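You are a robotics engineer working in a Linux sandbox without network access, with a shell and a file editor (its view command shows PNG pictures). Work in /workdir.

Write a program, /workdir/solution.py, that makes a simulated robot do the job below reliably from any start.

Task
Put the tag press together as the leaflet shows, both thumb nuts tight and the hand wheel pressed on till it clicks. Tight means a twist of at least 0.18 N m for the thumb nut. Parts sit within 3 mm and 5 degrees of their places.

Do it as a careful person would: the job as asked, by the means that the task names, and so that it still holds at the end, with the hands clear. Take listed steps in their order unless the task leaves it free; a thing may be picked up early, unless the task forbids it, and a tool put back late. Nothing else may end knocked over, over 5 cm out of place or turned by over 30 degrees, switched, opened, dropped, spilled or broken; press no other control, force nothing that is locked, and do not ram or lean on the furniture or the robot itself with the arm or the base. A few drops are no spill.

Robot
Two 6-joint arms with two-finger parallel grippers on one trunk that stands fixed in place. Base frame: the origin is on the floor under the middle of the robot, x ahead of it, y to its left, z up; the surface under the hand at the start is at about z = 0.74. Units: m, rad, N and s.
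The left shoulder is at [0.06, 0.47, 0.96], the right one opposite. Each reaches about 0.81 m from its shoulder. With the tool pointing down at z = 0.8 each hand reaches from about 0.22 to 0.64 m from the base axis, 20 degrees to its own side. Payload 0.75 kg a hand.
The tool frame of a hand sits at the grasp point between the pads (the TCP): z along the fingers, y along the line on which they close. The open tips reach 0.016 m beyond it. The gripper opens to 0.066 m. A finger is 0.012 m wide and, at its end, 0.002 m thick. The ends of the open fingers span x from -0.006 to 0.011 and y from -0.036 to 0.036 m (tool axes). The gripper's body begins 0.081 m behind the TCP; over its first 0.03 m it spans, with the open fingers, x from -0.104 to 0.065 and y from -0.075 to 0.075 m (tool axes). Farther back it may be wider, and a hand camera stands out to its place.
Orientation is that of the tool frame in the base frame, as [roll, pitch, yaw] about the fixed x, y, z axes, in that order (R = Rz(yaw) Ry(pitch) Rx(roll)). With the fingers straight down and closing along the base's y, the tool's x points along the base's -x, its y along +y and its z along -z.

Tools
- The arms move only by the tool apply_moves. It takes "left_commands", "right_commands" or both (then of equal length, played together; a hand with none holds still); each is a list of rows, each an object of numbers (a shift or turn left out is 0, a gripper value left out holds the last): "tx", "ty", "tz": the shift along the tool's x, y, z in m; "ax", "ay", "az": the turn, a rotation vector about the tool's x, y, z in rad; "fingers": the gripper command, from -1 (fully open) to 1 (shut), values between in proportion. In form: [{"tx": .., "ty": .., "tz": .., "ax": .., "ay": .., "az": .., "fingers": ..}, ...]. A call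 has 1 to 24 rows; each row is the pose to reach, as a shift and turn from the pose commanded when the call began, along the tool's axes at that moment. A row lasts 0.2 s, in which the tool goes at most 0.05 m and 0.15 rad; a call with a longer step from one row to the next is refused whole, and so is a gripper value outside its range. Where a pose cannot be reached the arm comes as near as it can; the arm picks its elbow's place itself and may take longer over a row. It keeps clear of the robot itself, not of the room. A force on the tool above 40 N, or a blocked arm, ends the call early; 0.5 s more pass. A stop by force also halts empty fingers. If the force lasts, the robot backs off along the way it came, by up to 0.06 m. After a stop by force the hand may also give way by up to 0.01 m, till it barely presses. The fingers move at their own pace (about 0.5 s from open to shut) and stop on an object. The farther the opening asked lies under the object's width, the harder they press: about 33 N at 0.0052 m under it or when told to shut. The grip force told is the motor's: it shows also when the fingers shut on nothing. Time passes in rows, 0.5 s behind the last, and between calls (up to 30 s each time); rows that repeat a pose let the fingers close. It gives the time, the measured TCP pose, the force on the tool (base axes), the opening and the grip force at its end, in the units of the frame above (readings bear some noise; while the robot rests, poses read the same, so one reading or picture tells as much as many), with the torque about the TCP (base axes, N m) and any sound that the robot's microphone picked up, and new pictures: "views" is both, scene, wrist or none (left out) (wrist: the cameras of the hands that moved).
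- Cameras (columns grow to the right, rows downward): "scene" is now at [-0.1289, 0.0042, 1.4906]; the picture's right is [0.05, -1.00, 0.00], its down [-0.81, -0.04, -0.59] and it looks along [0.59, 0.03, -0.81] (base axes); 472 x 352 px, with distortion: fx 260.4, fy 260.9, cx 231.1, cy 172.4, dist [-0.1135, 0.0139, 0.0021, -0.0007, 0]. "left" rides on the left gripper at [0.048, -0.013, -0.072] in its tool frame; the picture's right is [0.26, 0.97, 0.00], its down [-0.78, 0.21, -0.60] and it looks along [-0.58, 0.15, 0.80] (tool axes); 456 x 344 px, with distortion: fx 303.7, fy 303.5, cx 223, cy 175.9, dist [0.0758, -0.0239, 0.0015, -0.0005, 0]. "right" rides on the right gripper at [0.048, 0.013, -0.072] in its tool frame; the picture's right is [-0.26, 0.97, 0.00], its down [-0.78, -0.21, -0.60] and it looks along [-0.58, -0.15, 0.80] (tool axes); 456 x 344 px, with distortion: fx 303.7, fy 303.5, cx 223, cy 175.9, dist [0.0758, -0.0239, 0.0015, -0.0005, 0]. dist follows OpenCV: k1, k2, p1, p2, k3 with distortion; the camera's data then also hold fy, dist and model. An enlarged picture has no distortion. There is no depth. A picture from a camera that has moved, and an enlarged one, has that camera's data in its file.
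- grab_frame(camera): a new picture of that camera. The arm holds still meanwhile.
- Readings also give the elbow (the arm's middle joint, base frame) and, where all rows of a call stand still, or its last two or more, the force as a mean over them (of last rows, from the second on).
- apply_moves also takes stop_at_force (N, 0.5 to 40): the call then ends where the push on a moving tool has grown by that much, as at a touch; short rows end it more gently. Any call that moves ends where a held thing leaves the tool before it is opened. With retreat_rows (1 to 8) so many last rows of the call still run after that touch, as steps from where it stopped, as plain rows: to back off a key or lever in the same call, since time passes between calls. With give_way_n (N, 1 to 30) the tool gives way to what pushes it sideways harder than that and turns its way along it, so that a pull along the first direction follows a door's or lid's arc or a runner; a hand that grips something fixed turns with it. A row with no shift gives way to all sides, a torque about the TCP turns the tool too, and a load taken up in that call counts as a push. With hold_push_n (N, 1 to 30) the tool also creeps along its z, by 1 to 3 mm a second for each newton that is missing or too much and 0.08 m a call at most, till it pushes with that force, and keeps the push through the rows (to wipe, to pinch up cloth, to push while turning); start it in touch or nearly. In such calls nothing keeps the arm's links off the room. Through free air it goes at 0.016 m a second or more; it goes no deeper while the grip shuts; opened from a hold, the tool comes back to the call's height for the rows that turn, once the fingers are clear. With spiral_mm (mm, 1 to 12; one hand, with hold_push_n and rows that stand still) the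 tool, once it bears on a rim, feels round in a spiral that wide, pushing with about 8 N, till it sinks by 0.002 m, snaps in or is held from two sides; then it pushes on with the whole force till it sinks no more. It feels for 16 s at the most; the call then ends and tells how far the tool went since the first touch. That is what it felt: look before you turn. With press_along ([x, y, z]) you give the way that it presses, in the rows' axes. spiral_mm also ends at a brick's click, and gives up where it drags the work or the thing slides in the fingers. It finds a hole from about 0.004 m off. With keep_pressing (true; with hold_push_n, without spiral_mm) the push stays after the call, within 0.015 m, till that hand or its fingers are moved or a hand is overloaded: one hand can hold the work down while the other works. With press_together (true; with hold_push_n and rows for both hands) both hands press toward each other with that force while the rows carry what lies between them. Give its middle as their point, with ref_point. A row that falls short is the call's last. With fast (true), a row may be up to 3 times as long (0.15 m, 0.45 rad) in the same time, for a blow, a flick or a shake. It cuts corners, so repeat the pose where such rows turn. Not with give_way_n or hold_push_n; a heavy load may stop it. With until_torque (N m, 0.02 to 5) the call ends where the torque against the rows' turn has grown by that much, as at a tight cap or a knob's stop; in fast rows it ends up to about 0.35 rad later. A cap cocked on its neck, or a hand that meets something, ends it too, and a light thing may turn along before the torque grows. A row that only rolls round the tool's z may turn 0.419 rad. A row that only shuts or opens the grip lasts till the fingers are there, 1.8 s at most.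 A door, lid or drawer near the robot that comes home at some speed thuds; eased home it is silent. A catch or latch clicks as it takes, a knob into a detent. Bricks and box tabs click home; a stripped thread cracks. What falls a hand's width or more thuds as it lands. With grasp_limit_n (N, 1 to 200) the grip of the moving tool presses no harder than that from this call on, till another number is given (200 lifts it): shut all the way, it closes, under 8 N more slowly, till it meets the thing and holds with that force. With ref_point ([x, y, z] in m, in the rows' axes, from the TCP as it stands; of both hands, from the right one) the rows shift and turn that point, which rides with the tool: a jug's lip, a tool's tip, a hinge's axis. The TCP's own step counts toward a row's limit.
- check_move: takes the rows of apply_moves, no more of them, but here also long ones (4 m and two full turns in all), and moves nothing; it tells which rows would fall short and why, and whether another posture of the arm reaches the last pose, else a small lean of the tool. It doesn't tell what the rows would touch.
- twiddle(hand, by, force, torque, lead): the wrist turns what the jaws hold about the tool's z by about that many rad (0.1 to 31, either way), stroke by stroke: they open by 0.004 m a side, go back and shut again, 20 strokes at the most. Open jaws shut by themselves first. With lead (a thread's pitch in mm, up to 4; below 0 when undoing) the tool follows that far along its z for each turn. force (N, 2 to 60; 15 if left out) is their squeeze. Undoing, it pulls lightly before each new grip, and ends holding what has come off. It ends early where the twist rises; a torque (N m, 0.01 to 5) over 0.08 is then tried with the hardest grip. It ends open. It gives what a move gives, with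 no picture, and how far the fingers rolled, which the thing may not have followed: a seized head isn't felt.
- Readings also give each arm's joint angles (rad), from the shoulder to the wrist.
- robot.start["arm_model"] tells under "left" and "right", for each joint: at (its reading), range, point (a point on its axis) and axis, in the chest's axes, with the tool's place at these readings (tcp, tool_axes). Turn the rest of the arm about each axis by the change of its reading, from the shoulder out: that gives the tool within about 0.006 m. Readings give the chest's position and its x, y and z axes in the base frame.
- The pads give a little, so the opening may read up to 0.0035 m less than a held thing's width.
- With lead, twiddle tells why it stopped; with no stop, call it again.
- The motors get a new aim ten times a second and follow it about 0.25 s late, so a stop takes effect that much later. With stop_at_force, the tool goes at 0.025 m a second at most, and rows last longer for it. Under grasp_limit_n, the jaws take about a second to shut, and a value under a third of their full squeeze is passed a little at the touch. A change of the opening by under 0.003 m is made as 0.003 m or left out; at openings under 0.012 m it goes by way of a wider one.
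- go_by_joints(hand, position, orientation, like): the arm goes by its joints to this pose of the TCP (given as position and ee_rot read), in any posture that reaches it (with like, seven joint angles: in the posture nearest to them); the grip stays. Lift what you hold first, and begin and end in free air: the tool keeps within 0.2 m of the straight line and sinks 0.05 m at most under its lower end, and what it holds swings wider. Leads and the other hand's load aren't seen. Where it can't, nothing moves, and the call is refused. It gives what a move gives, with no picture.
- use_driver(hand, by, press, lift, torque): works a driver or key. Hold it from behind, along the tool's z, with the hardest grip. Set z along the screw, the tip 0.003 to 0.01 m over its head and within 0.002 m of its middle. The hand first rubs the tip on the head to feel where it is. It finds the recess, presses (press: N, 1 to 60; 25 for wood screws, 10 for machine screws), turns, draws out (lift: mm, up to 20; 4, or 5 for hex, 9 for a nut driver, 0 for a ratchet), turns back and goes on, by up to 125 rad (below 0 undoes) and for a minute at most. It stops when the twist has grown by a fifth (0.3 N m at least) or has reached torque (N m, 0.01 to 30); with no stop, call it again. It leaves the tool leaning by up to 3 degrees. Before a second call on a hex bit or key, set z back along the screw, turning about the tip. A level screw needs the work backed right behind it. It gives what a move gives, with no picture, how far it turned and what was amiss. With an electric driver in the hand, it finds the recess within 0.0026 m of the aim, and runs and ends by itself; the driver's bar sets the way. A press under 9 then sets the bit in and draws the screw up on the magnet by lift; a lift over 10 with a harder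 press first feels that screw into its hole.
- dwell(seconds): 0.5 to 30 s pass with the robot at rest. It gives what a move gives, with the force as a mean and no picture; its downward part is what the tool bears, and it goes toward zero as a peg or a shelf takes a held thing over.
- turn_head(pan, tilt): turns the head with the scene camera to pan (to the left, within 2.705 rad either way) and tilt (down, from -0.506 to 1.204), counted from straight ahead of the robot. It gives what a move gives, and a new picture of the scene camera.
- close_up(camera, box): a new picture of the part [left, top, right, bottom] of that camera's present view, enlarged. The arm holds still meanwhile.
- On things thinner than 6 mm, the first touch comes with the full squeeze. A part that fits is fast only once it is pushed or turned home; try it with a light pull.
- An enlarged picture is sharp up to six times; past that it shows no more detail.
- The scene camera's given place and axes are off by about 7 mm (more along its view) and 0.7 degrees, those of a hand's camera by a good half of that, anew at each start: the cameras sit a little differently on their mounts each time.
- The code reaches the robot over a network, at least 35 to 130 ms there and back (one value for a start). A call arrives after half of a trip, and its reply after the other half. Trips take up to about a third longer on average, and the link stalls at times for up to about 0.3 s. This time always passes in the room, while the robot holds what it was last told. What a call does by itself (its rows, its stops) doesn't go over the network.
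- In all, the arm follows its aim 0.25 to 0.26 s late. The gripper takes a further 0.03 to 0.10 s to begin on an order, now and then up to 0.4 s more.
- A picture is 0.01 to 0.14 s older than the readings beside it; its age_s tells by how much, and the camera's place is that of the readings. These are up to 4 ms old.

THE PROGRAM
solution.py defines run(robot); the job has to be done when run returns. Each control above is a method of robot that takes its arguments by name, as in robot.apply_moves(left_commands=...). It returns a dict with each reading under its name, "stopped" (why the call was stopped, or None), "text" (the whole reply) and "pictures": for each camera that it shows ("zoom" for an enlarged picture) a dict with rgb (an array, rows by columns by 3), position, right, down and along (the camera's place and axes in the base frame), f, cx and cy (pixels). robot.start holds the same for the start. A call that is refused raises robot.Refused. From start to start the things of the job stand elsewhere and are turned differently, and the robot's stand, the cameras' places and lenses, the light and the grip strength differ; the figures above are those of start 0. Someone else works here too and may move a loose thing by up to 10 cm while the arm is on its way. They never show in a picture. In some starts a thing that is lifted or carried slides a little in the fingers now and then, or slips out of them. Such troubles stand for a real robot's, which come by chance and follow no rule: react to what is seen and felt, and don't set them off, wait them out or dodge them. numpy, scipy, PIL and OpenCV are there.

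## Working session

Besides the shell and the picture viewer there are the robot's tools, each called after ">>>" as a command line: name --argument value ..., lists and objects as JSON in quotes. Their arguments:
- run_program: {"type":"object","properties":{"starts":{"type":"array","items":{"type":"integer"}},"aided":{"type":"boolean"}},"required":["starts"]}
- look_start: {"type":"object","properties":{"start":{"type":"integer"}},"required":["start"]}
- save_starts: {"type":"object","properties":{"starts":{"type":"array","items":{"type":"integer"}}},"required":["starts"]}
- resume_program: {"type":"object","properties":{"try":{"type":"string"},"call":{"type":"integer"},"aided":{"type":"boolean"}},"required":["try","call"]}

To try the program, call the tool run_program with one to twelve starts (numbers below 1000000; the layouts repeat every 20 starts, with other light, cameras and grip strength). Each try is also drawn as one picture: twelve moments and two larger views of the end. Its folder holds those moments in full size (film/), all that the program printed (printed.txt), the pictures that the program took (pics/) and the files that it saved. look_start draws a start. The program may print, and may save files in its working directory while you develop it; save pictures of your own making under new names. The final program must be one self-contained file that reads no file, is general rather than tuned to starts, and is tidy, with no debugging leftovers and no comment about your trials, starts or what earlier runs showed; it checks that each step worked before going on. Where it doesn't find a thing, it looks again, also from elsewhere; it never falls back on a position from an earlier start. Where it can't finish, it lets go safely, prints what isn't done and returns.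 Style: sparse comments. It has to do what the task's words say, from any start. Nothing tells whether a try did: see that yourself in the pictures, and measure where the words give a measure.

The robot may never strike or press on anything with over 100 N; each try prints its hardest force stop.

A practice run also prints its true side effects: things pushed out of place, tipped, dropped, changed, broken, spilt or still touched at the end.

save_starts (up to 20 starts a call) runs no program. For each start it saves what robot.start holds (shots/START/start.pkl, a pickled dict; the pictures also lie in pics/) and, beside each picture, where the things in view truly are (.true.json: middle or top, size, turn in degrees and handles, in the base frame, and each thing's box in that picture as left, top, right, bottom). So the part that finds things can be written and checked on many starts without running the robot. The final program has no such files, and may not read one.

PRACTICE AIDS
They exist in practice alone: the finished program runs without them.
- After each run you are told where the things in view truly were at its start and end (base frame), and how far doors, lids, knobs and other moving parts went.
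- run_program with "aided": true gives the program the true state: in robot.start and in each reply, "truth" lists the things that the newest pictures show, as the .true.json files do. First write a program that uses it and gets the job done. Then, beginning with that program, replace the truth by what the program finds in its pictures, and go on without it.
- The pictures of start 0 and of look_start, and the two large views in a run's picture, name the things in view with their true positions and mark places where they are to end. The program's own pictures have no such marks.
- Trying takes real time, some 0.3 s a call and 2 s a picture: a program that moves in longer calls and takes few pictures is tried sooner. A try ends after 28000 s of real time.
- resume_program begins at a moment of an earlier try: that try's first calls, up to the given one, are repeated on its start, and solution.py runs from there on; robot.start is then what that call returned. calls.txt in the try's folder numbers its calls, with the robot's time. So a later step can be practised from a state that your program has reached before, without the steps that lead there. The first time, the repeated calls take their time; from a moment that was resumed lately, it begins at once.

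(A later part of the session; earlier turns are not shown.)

```bash
cd /workdir && cat src/k_job.py
```

```text
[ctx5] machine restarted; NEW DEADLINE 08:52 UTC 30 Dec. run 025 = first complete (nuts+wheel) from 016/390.
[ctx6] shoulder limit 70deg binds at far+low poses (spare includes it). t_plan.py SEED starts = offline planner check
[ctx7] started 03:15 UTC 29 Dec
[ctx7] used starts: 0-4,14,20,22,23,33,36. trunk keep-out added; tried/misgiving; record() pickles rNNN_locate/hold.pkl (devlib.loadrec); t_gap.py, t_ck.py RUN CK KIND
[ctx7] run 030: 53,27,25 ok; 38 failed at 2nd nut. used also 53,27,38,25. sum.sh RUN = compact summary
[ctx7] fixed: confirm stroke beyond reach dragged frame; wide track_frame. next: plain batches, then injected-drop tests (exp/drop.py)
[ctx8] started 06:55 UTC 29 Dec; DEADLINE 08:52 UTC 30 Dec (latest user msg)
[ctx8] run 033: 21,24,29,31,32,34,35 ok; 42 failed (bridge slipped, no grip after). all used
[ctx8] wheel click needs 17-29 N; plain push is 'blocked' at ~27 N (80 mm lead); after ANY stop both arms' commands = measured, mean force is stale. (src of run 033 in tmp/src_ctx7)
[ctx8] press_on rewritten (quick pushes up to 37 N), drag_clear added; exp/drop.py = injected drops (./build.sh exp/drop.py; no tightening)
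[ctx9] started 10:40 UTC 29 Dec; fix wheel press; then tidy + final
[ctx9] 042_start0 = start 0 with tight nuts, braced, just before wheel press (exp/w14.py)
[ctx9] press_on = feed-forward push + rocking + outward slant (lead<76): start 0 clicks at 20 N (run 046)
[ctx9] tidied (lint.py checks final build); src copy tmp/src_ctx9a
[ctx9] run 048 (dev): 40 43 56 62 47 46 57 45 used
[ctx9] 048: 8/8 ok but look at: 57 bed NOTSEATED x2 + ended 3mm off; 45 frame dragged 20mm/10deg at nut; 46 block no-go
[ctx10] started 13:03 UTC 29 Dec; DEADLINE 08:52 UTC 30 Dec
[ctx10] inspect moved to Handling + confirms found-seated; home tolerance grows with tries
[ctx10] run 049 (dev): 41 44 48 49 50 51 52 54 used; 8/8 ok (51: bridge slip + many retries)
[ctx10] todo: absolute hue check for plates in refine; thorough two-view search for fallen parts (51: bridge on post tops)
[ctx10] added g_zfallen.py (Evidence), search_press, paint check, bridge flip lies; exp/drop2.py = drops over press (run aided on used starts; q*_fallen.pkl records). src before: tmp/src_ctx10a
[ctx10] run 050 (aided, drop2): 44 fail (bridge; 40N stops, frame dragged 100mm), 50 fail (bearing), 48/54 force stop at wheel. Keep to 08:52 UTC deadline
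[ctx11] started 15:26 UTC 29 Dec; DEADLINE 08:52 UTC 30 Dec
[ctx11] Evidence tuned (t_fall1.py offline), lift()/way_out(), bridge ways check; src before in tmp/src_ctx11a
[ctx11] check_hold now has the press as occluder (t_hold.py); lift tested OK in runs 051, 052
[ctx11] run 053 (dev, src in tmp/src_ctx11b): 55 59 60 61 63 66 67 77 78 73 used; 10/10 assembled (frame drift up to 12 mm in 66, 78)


# ---------------------------------------------------------------- the steps of the job

class Assembly(Handling):
    PATIENCE = 12
    in_work = None

    def line_up(self, arm, goal):
        """Brings the held part before its seat, by what the cameras show."""
        kind = arm.held.kind
        self.sight_near(arm, carried(arm, goal, -kind.way * (kind.rims[0] + 20)))
        self.travel(arm, carried(arm, goal, -kind.way * (kind.rims[0] + 20)))
        arm.move(carried(arm, goal, -kind.way * (kind.rims[0] + 12)), 4)
        self.watch(arm)

    def withdraw(self, arm, goal):
        kind = arm.held.kind
        out = kind.rims[0] + 14 + astray(arm, goal) @ kind.way
        if out > 0 and np.linalg.norm(np.cross(astray(arm, goal), kind.way)) < 15:
            arm.move(pose(-kind.way * out) @ arm.tool(), 5, 0 * EZ)

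    def insert(self, arm, goal):
        """Brings the held part to its seat; where it is held up, it is drawn back and aimed anew."""
        kind = arm.held.kind
        way, across = kind.way, align(-EZ, kind.way)[:, :2]
        self.tried.append((arm, carried(arm, goal, 0 * way)))
        self.line_up(arm, goal)
        misses, nearest, shift = [], np.inf, 0 * way
        for tries in range(1, 31):
            home = 7 if kind is WHEEL else min(1.4 + 0.3 * tries, 3, kind.rims[-1] - 1)
            stuck = self.feed(arm, goal, way, kind.rims, shift)
            if -astray(arm, goal) @ way < home or tries % 3 == 1:
                if self.watch(arm) > 2:
                    misses, stuck = [], []
                    T = carried(arm, goal, 0 * way)
                    if min(self.hand_gaps(arm, T, arm.width)) < -1 or not np.isfinite(arm.strain(T, 3)):
                        raise Trouble(f'the {kind.name} has slid in the fingers')
            short, sideways = -astray(arm, goal) @ way, astray(arm, goal) @ across
            note('  home' if short < home else '  held up', tries, short, sideways, 'aimed', shift @ across)  #dev
            if short < home:
                if (np.abs(sideways) < CENTRED.get(kind, np.inf) * (1 + tries / 12)).all():
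                    return
                stuck = []
            if short < nearest - 3:
                misses, nearest = [], short
            misses += stuck
            shift = across @ likely_opening([astray(arm, goal, q) @ across for q in misses], (kind is not BED, 1))
            if tries % 10:
                arm.move(carried(arm, goal, shift - way * (short + 10)), 4, 0 * way)
            else:
                self.withdraw(arm, goal)
                self.track_frame()
                self.line_up(arm, goal)
        raise Trouble(f'the {kind.name} does not go in')

    def fit_part(self, kind):
        """Takes one part to its seat, or to a spot from which it can be taken there."""
        self.in_work = kind
        move = self.fetch(kind)
        if not move:
            return
        arm, part = move.arm, move.part
        goal = self.best_turn(arm, move.to.T, move.to.role)
        if goal is None:
            raise Trouble(f'the {kind.name} sits badly in the fingers')
        if move.to.role != 'seat':
            self.put_down(arm, goal)
            return
        try:
            self.insert(arm, goal)
            if kind is WHEEL:
                arm.busy = True
                self.press_on(arm, part)
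        except Slipped:
            if np.linalg.norm(np.cross(astray(arm, goal), kind.way)) > 6:
                raise
        except Trouble:
            self.withdraw(arm, goal)
            raise
        self.let_go(arm, goal)
        arm.move(pose(-kind.way * 12) @ arm.tool(), 4)
        arm.move(pose(-kind.way * max(kind.rims[0], 20)) @ goal @ inv(arm.in_hand), 8)
        if part.fast:
            self.take_as_seated(part)
        else:
            self.inspect(arm, part)

    def grip_nut(self, arm, nut, grip):
        """Shuts the fingers squarely on a nut that lies between them."""
        for _ in range(3):
            shot = self.shot(arm, arm.look(), [(self.press, WORLD)])
            fit = search(shot, NUT.shape, [nut.T], 24, spread((4, 4, 0.4), (0.1, 0.1, 5)), keep=3)[0]
            off = twist(inv(fit.T @ grip) @ arm.tool())
            snap('nut', shot[0], shot[1], [(NUT.shape, fit.T, shot[2])], f'{fit.score:.2f} {fit.count} {dg(offset(fit.T, nut.T)).round(1)} {dg(off).round(1)}')  #dev
            if fit.score < 0.3:
                raise Trouble('the thumb nut is not between the fingers')
            nut.T = pose(fit.T[:3, 3], rot(EZ * yaw_of(fit.T)))
            if (np.abs(off) < (3, 2.4, 3, 0.15, 0.15, 0.15)).all() and abs(arm.tool()[2, :3] @ off[:3]) < 2.2:
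                break
            arm.move(raised(nut.T @ grip, 8), 7)
            arm.move(nut.T @ grip, 5)
        arm.open_to(0)
        if abs(arm.width - 27) > 3.5:
            raise Trouble('the fingers missed the thumb nut')

    @staticmethod
    def stroke(arm, nut, angle):
        """Turns the gripped nut clockwise by up to this angle. Returns how far, and whether it stood the twist."""
        axis, start, left = pose(nut.T[:3, 3]), arm.tool(), max(nut.T[2, 3] - NUT_HOME, 0)
        moved = lambda a: raised(axis @ turn(EZ, -a) @ inv(axis), -min(a * PITCH / (2 * np.pi), left))
        step, pace = (7.5 * DEG, 50) if left > 2.5 else (5 * DEG, 30)
        angles = np.linspace(0, angle, round(angle / step) + 1)[1:]
        path = [arm.joints(arm.within_reach(moved(a) @ start)) for a in angles]
        rows, limit = arm.rows_along(arm.aims_for(path, -2 * EZ), pace), TWIST
        for some in np.array_split(rows, (len(rows) + 21) // 22):
            if stopped := arm.play(some, until_torque=limit):
                arm.ease()
                break
            limit = float(np.clip(TWIST + 0.17 - arm.moment[2], 0.12, TWIST))
        angle = angles[np.abs(np.array(path) - arm.q).sum(1).argmin()]
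        done = moved(angle)
        note('stroke', nut.T[2, 3], yaw_of(inv(done)) / DEG % 360, tw(inv(done @ start) @ arm.tool()), arm.force, arm.moment, arm.width, arm.robot.t)  #dev
        nut.T = done @ nut.T
        if arm.width < 23 or np.linalg.norm((done @ start - arm.tool())[:3, 3]) > 8:
            raise Trouble('the hand has left the thumb nut')
        return angle, bool(stopped) and 'torque' in stopped

    def tighten(self, nut):
        """Turns a nut down stroke by stroke, till it has twice stood up to the twist."""
        arm, grip, first, sweep = best_sweep(self, nut.T[:3, 3])
        if not arm.sightings:
            self.calibrate(arm)
        note('SWEEP', arm.name, sweep / DEG, tw(first @ grip))  #dev
        at_start = lambda T: NUT.nearest(pose(T[:3, 3], rot(EZ * yaw_of(T))), first @ turn(EZ, -11 * DEG))
        self.tried.append((arm, first @ grip))
        arm.set_opening(NUT_OPENING)
        for T in (viewing(first @ grip, nut.T), backed(first @ grip, 25)):
            self.travel(arm, T)
            self.locate(arm, nut, known=True)
        if np.linalg.norm((nut.T - NUT.seats[nut.seat])[:2, 3]) > 7:
            nut.seat = None
            raise Trouble('the thumb nut has come off its stud')
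        nut.T, stands = at_start(nut.T), 0
        arm.move(nut.T @ grip, 6)
        for _ in range(int(20 * np.pi / sweep) + 3):
            self.grip_nut(arm, nut, grip)
            turned = wrap(yaw_of(first) - yaw_of(nut.T))
            angle, stood = self.stroke(arm, nut, 35 * DEG if stands else sweep - turned)
            turned, stands = turned + angle, (stands + 1) * stood
            arm.open_to(NUT_OPENING)
            if stands > 1:
                break
            nut.T = at_start(nut.T)
            back = turned - wrap(yaw_of(first) - yaw_of(nut.T))
            marks = np.r_[back / DEG - 8:20:-20, 12, 5, 0]
            arm.run([arm.joints(arm.within_reach(nut.T @ turn(EZ, -a * DEG) @ grip)) for a in marks], 100)
        arm.move(backed(arm.tool(), 30))
        self.locate(arm, nut, known=True)
        note('NUT', stands > 1, tw(nut.T))  #dev
        if stands < 2 or nut.T[2, 3] > NUT_HOME + 2.5:
            raise Trouble('the thumb nut is not tight')
        nut.fast = True

    def brace(self, arm):
        """Sets the fingertips against the posts, opposite the wheel, so that the frame can't slide."""
        options = []
        for pitch in np.arange(15, 56, 5) * DEG:
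            for way in SIDES:
                tips = (0, 50 + 5 * np.sin(pitch), REST + 22)
                T = backed(Grip(tips, way * EX, rot(EX * pitch) @ -EY, 0).T, 8)
                if min(self.hand_gaps(arm, backed(T, 7), 44)) > 2:
                    options.append((max(arm.strain(T), arm.strain(backed(T, 45))) + abs(pitch - 0.6), len(options), T))
        if not options or not np.isfinite(min(options)[0]):
            raise Trouble('the frame cannot be held')
        T = min(options)[2]
        if not arm.sightings:
            self.calibrate(arm)
        arm.set_opening(44)
        self.travel(arm, backed(T, 45))
        self.sight(arm, arm.look(), wide=True)
        arm.move(backed(T, 10), 7)
        arm.move(T, 4, -8 * EY)
        note('brace', tw(T), tw(inv(T) @ arm.tool()), arm.force)  #dev

    def press_on(self, arm, wheel):
        """Pushes the wheel harder and harder, rocking it so that it doesn't bind, till it clicks."""
        other = arm.other
        self.brace(other)
        start, braced, arm.heard, other.heard = arm.tool(), other.tool(), '', ''
        hub = start @ arm.in_hand @ pose(-15 * EZ)
        for most, lean in ((76, 1.5 * DEG), (74, 0.6 * DEG)):
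            leans = [turn(rot(EZ * a * DEG) @ EX, lean) for a in range(0, 361, 45)]
            rocking = [start] + [hub @ T @ inv(hub) @ start for T in leans] + [start]
            for force in (8, 12, *range(16, 31, 2)):
                # the arm counts as blocked if it trails too far; a push that slants outward spares its first joint
                slants = [force * EY + out * EX for out in range(13)]
                slant = min(slants, key=lambda f: max(arm.trail(f), most))
                stopped = other.push([braced], -np.clip(force - 6, 8, 18) * EY) or arm.push(rocking, slant)
                note('  press', slant, dg(offset(arm.tool(), start)), arm.force, (other.tool() - braced)[:3, 3], arm.reply.get(f'{other.name}_mean force'))  #dev
                wheel.fast = any(sound in arm.heard + other.heard for sound in ('snap', 'click'))
                if wheel.fast or stopped or (arm.tool() - start)[1, 3] > 16:
                    break
            if wheel.fast or not stopped:
                break
        arm.ease()
        other.play([other.aim])
        other.ease()
        if not wheel.fast:
            raise Trouble('the hand wheel did not click')

    def clear(self):
        """Empties both hands and takes them out of the way."""
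        for arm in self.arms:
            arm.busy = False
        for arm in sorted(self.arms, key=lambda a: a.held is None):
            arm.play([arm.aim])
            if arm.has_lost_hold():
                arm.held = None
            elif arm.held:
                self.set_aside(arm)
            elif self.origin is not None and apply(arm.tool(), PAD)[2] < 150:
                arm.open_to(arm.width + 8)
                arm.move(backed(arm.tool(), 15), 7)
            self.park(arm)

    def take_stock(self):
        self.clear()
        if self.origin is None:
            self.set_origin(self.find_frame())
        else:
            self.track_frame()
        self.survey()
        if self.in_work and len(self.in_work.seats) > sum(p.kind is self.in_work for p in self.seated()):
            self.search_press(self.in_work)

    def next_step(self):
        """The first thing in the leaflet's order that is still to do, as words and as an action."""
        for kind in KINDS:
            seated = [p for p in self.seated() if p.kind is kind]
            for part in seated:
                if kind is NUT and not part.fast:
                    return 'a thumb nut is not tight', lambda: self.tighten(part)
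                if kind is WHEEL and not part.fast:
                    part.seat = None
                    return self.next_step()
            if len(seated) < len(kind.seats):
                return f'a {kind.name} is not in its place', lambda: self.fit_part(kind)
        return None

    def assemble(self):
        """Returns what could not be done, or None."""
        in_order, tries, progress = False, 0, -1
        while step := self.next_step():
            state = sum(1 + p.fast for p in self.seated())
            tries += 1
            if state > progress:
                tries, progress, self.tried = 0, state, []
            if tries > self.PATIENCE:
                return step[0]
            try:
                if not in_order:
                    self.take_stock()
                    in_order = True
                checkpoint(self); note('=====', step[0])  #dev
                step[1]()
            except Exception as trouble:
                note('TROUBLE', trouble, '' if isinstance(trouble, Trouble) else traceback.format_exc())  #dev
                print(f'Trying again: {trouble}')
                in_order = False
        return None

    def work(self):
        undone = self.assemble()
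        checkpoint(self)  #dev
        for _ in range(3):
            try:
                self.clear()
                break
            except Exception as trouble:
                note('TROUBLE', trouble, '' if isinstance(trouble, Trouble) else traceback.format_exc())  #dev
                print(f'The hands are not yet clear: {trouble}')
        print(f'Not finished: {undone}, and the steps after it are not done.' if undone else 'The press is assembled.')


def run(robot):
    robot = Counting(robot)  #dev
    if SAVED: return restore(robot, SAVED).work()  #dev
    Assembly(robot).work()
```

```bash
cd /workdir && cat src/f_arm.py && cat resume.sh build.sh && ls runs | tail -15
```

```text
# ---------------------------------------------------------------- the arms

class Trouble(Exception):
    """A step went wrong in a way that another try may mend."""


class Slipped(Trouble):
    """A held part has left the fingers."""


class Arm:
    """One arm. Poses are true ones in the frame's axes; joint angles are those of the readings."""
    # joint offsets, base, camera mount, sag of shoulder, elbow and wrist
    UNCERTAIN = np.r_[np.array([1, 1, 1, 2, 2, 3]) * DEG, 10, 10, 10, np.array([0.4, 0.4, 0.8]) * DEG,
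                      5, 5, 5, np.full(3, 0.5 * DEG), np.full(4, 0.5 * DEG)]
    # how far the joints hang below their command, and how far friction holds them back either way
    SAG = np.array([0, 0.5, 0.3, 0, 0, 0]) * DEG
    PLAY = np.array([[-0.24, -0.8, -0.4, -0.04, -0.12, -0.28], [0.24, 0.42, 0.28, 0.04, 0.12, 0.28]]) * DEG
    STIFFNESS = np.array([72, 140, 133, 36, 36, 18])
    TRUNK, TRUNK_RADIUS = np.array([-35, 0, -230]), 184

    def __init__(self, robot, name):
        start = robot.start
        self.robot, self.name = robot, name
        self.side = 1 if name == 'left' else -1
        chest = pose(1000 * np.array(start['chest position']), np.array(start['chest axes']).T)
        self.chain = Chain(start['arm_model'][name], chest)
        self.read(start)
        self.aim, self.play_range, self.fingers = self.q, self.PLAY.copy(), -1.0
        self.lens = View(start['pictures'][name])
        self.told_mount = inv(self.reading) @ self.lens.told
        self.mount, self.origin, self.nudge = self.told_mount, np.eye(4), np.eye(4)
        self.errors, self.sightings = np.zeros(len(self.UNCERTAIN)), []
        self.other = self.held = self.grip = self.in_hand = None
        self._hands, self.busy, self.heard = {}, False, ''
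        self.home = self.chain.inverse(pose((270, 420 * self.side, 1000), DOWN))[0]

    def read(self, reply):
        get = lambda key: np.array(reply[f'{self.name}_{key}'], float)
        self.reading = pose(1000 * get('position'), Rotation.from_euler('xyz', get('ee_rot')).as_matrix())
        q, joints = self.chain.inverse(self.reading)[0], get('joint angles')[Chain.JOINTS]
        self.q = q if np.abs(q - joints).max() < 0.02 else joints
        self.width, self.moment, self.reply = 1000 * float(get('width')), get('moment'), reply
        steady = f'{self.name}_mean force' in reply and not reply['stopped']
        self.force = get('mean force' if steady else 'ft_force')

    # calibration

    def bent(self, q, errors):
        _, points, axes = self.chain.frames(q)
        lever = np.cross(points[5] - points, -EZ)
        sag = (lever * axes).sum(1)[1:5] / [500, 300, 100, 100]
        return errors[:6] + np.r_[0, errors[18:] * sag, 0]

    def base(self, errors):
        return pose(self.chain.shoulder) @ screw(errors[6:12]) @ pose(-self.chain.shoulder)

    def model(self, q, errors):
        """The camera's pose in the robot's base frame."""
        return self.base(errors) @ self.chain.forward(q + self.bent(q, errors)) @ self.told_mount @ screw(errors[12:18])

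    def camera(self, q=None):
        return self.origin @ self.nudge @ self.model(self.q if q is None else q, self.errors)

    def tool(self, q=None):
        return self.camera(q) @ inv(self.mount)

    def rough_joints(self, T):
        """Joint angles for one tool pose or many, sag left out, and the reach left over."""
        e = self.errors
        q, spare = self.chain.inverse(inv(self.origin @ self.nudge @ self.base(e)) @ T @ self.mount
                                      @ inv(self.told_mount @ screw(e[12:18])))
        q = q - e[:6]
        return q, np.minimum(spare, 2.5 * (self.chain.limits[1, 1] - q[..., 1]) / DEG)

    def joints(self, T):
        q = self.rough_joints(T)[0]
        return q + self.errors[:6] - self.bent(q + self.errors[:6] - self.bent(q, self.errors), self.errors)

    def strain(self, T, give=0):
        """How awkward it is to hold the tool so, or up to give mm nearer: 0 is easy, infinite is out of reach."""
        q, spare = self.rough_joints(T)
        spare = spare + give
        room = np.minimum(q - self.chain.limits[:, 0], self.chain.limits[:, 1] - q)[..., [0, 3, 4, 5]].min(-1) / DEG
        bend, roll = q[..., 4] / DEG, np.abs(q[..., 3]) / DEG
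        margins = np.array([(spare - 4) / 30, (room - 6) / 20, (bend - 12) / 25, (self.trunk_gap(T) + give) / 30])
        return np.where((margins > 0).all(0) & (roll < 125), 3 * (np.maximum(1 - margins, 0) ** 2).sum(0), np.inf)

    def trunk_gap(self, T):
        """How far the hand stays from the space round the robot's own trunk."""
        rows = (inv(self.origin @ pose(self.chain.shoulder + self.TRUNK)) @ T)[..., [0, 2], :]
        beyond = np.maximum(rows[..., :3] @ self.hand(FULL_OPENING)[1].points.T + rows[..., 3:], 0)
        return np.linalg.norm(beyond, axis=-2).min(-1) - self.TRUNK_RADIUS

    def within_reach(self, T):
        """The pose, drawn toward the shoulder if it lies too far out."""
        for _ in range(12):
            spare = self.rough_joints(T)[1]
            if spare > 3:
                break
            inward = apply(self.origin, self.chain.shoulder) - apply(T, self.chain.wrist)
            T = pose(unit(inward * [1, 1, 0]) * (4 - spare) / 2) @ T
        return T

    def calibrate(self, camera, info):
        """Takes in the camera's measured pose; info is in the camera's axes."""
        camera, floor = inv(self.origin) @ camera, np.linalg.inv(spread(0.25, 0.12))
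        weight = np.linalg.cholesky(np.linalg.inv(np.linalg.inv(info + spread(30, 10)) + floor)).T
        self.sightings = [s for s in self.sightings if np.abs(s[0] - self.q).max() > 3 * DEG][-15:]
        self.sightings.append((self.q, inv(camera), weight))

        def misfit(x):
            return np.concatenate([w @ twist(back @ self.model(q, x * self.UNCERTAIN))
                                   for q, back, w in self.sightings] + [x])

        x = self.errors / self.UNCERTAIN
        for _ in range(2 if len(self.sightings) < 4 else 1):
            r = misfit(x)
            J = np.array([misfit(x + d) - r for d in 1e-3 * np.eye(len(x))]).T / 1e-3
            x = x - np.linalg.lstsq(J, r, rcond=None)[0]
        self.errors = x * self.UNCERTAIN
        model = self.model(self.q, self.errors)
        rest = np.linalg.solve(info + spread(0.4, 0.15), info @ twist(inv(model) @ camera))
        self.nudge = model @ screw(rest) @ inv(model)

    def hand(self, width=None):
        """The fingers' shape, the palm's shape, and points on both."""
        width = round(self.width if width is None else width)
        if width not in self._hands:
            fingers, palm = finger_solids(width), palm_solids(self.told_mount[:3, 3])
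            self._hands[width] = (Shape(fingers), Shape(palm), surface_points(fingers, 4), surface_points(palm, 10))
        return self._hands[width]

    def bulk(self):
        """Points on the hand and on what it holds, in the tool's axes."""
        held = [apply(self.in_hand, self.held.kind.points)] if self.held else []
        return np.vstack([self.hand()[2][::3], self.hand()[3]] + held)

    # moving

    def tension(self):
        """How far the motors' aims lead the joints, going by the force that they report."""
        _, points, axes = self.chain.frames(self.q)
        torque = np.r_[np.cross(axes[:3], points[4] - points[:3]) @ self.force / 1000, axes[3:] @ self.moment]
        return -torque / self.STIFFNESS * [1, 1, 1, 0.3, 1, 1]

    def rebase(self, reply):
        """Reckons the aim anew, after the robot has changed it."""
        self.read(reply)
        self.aim = self.q + self.tension()

    def play(self, aims, free=False, **options):
        """Sends joint aims, one row each, and lets the arm settle. Returns why the call was stopped, if it was."""
        aims, start = list(aims) + [aims[-1]] * 2, self.aim
        for end in range((len(aims) - 1) % 24 + 1, len(aims) + 1, 24):
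            back, rows = inv(self.chain.forward(self.aim - self.SAG)), []
            for aim in aims[max(end - 24, 0):end]:
                x = twist(back @ self.chain.forward(aim - self.SAG)) * [0.001, 0.001, 0.001, 1, 1, 1]
                rows.append(dict(zip(('tx', 'ty', 'tz', 'ax', 'ay', 'az', 'fingers'), map(float, [*x, self.fingers]))))
            self.read(self.robot.apply_moves(**{f'{self.name}_commands': rows}, **options))
            self.heard += ''.join(line for line in self.reply['text'].splitlines() if line.startswith('heard'))
            if said(self): note('  said', self.name, said(self))  #dev
            self.aim = aims[end - 1]
            if self.reply['stopped']:
                self.rebase(self.reply)
                self.other.rebase(self.reply)
                return self.reply['stopped']
        trust = min(0.4 + 2 * np.abs(self.aim - start)[:5].max(), 1) * np.repeat([1, free], 3)
        self.aim = self.aim + trust * (self.q + self.tension() - self.aim)
        return None

    def rows_along(self, aims, pace):
        """Fills in aims on the way, at most pace mm a row. A pace over 50 makes fast rows."""
        rows, last, most = [], self.aim, np.array([46, 0.142]) * (3 if pace > 50 else 1)
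        for aim in aims:
            x = twist(inv(self.chain.forward(last)) @ self.chain.forward(aim))
            n = int(max(np.linalg.norm(x[:3]) / pace, np.abs(aim - last).max() / (0.03 + pace / 300))) + 1
            while True:
                part = [last + (aim - last) * k / n for k in range(n + 1)]
                T = [self.chain.forward(q - self.SAG) for q in part]
                steps = np.array([twist(inv(a) @ b) for a, b in zip(T, T[1:])]).reshape(n, 2, 3)
                if (np.linalg.norm(steps, axis=2) < most).all():
                    break
                n += 1
            rows += part[1:]
            last = aim
        return rows

    def wind_up(self, force, point):
        """How far the aims must lead the joints for a point in the hand to push with this force."""
        T, points, axes = self.chain.frames(self.q)
        return np.cross(axes, apply(T, point) - points) @ (force @ self.origin[:3, :3]) / 1000 / self.STIFFNESS

    def aims_for(self, path, force=None):
        """Aims for a path of joint angles, each joint led by what its friction and the force take."""
        lead, last, aims = np.clip(self.aim - self.q, *self.play_range), self.q, []
        load = 0 if force is None else self.wind_up(force, self.in_hand[:3, 3] if self.held else PAD)
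        for q in path:
            moves = np.abs(q - last) > 0.08 * DEG
            lead, last = np.where(moves, np.where(q < last, *self.play_range), lead), np.where(moves, q, last)
            aims.append(q + lead + load)
        return aims

    def line(self, A, B, step=12.0):
        """Joint angles along the straight way from tool pose A to B."""
        x = twist(inv(A) @ B)
        n = int(max(np.linalg.norm(x[:3]) / step, np.linalg.norm(x[3:]) / 0.08)) + 1
        return [self.joints(self.within_reach(A @ screw(x * (k + 1) / n))) for k in range(n)]

    def run(self, path, pace, force=None):
        """Follows a path of joint angles. Without a force it lies in free air, and teaches the joints' friction."""
        last = path[-1] - ([self.q] + path)[-2]
        stopped = self.play(self.rows_along(self.aims_for(path, force), pace), force is None, fast=pace > 50)
        if self.has_lost_hold():
            raise Slipped(f'the {self.held.kind.name} slipped out of the fingers')
        if stopped:
            raise Trouble(f'the {self.name} arm was stopped: {stopped}')
        if force is None:
            felt = np.clip(self.tension(), 2 * self.PLAY[0], 2 * self.PLAY[1])
            self.play_range += 0.2 * (np.outer(SIDES, last) > 0.5 * DEG) * (felt - self.play_range)

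    def has_lost_hold(self):
        return self.held is not None and self.width < self.grip.width - 8

    def trail(self, force):
        """How far the tool has to trail its command to push with this force."""
        command = self.chain.forward(self.q + self.wind_up(force, PAD))
        return np.linalg.norm((command - self.chain.forward(self.q))[:3, 3])

    def push(self, poses, force):
        """Pushes on what the hand touches, and meanwhile takes it through these poses, slid along with the push."""
        way, lead = unit(force), self.wind_up(force, PAD) + self.play_range.mean(0)
        slide = pose(way * ((self.tool() - poses[-1])[:3, 3] @ way))
        return self.play(self.rows_along([self.joints(self.within_reach(slide @ T)) + lead for T in poses], 20))

    def move(self, T, pace=13.0, force=None):
        self.run(self.line(self.tool(), T), pace, force)

    def wipe(self, T, force):
        """Goes to a pose while bearing down with this force."""
        rows = [self.aim] * 4 + self.rows_along([self.aim + q - self.q for q in self.line(self.tool(), T)], 6)
        self.play(rows, hold_push_n=force, press_along=(-T[2, :3]).tolist())
        self.rebase(self.reply)

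    def ease(self):
        """Stops pushing."""
        self.play(self.rows_along([self.q + self.play_range.mean(0)], 10))

    def set_opening(self, width):
        self.fingers = float(np.clip(1 - 2 * width / FULL_OPENING, -1, 1))

    def open_to(self, width):
        self.set_opening(width)
        self.play([self.aim])

    def look(self):
        return View(self.robot.grab_frame(camera=self.name)['pictures'][self.name])
#!/bin/bash
# resume.sh RUN N [extra.py]
cd /workdir; d=$(ls -d runs/$1* | head -1)
python3 -c "
import base64,zlib;print('SAVED = zlib.decompress(base64.b64decode(%r))  #dev'%base64.b64encode(zlib.compress(open('$d/ckpt_$2.pkl','rb').read())))" > tmp/saved.py
./build.sh tmp/saved.py $3; echo $d
#!/bin/bash
# build.sh            -> dev build from the start
# build.sh extra.py.. -> dev build + extra files (may redefine run / SAVED)
# build.sh final      -> stripped build
cd /workdir
if [ "$1" = final ]; then cat src/[a-y]_*.py | grep -v '#dev$' > solution.py; else cat src/[a-y]_*.py "$@" > solution.py; fi
python3 -m py_compile solution.py
050_start50
050_start52
050_start54
051_start44
052_start54
053_start55
053_start59
053_start60
053_start61
053_start63
053_start66
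053_start67
053_start73
053_start77
053_start78
```

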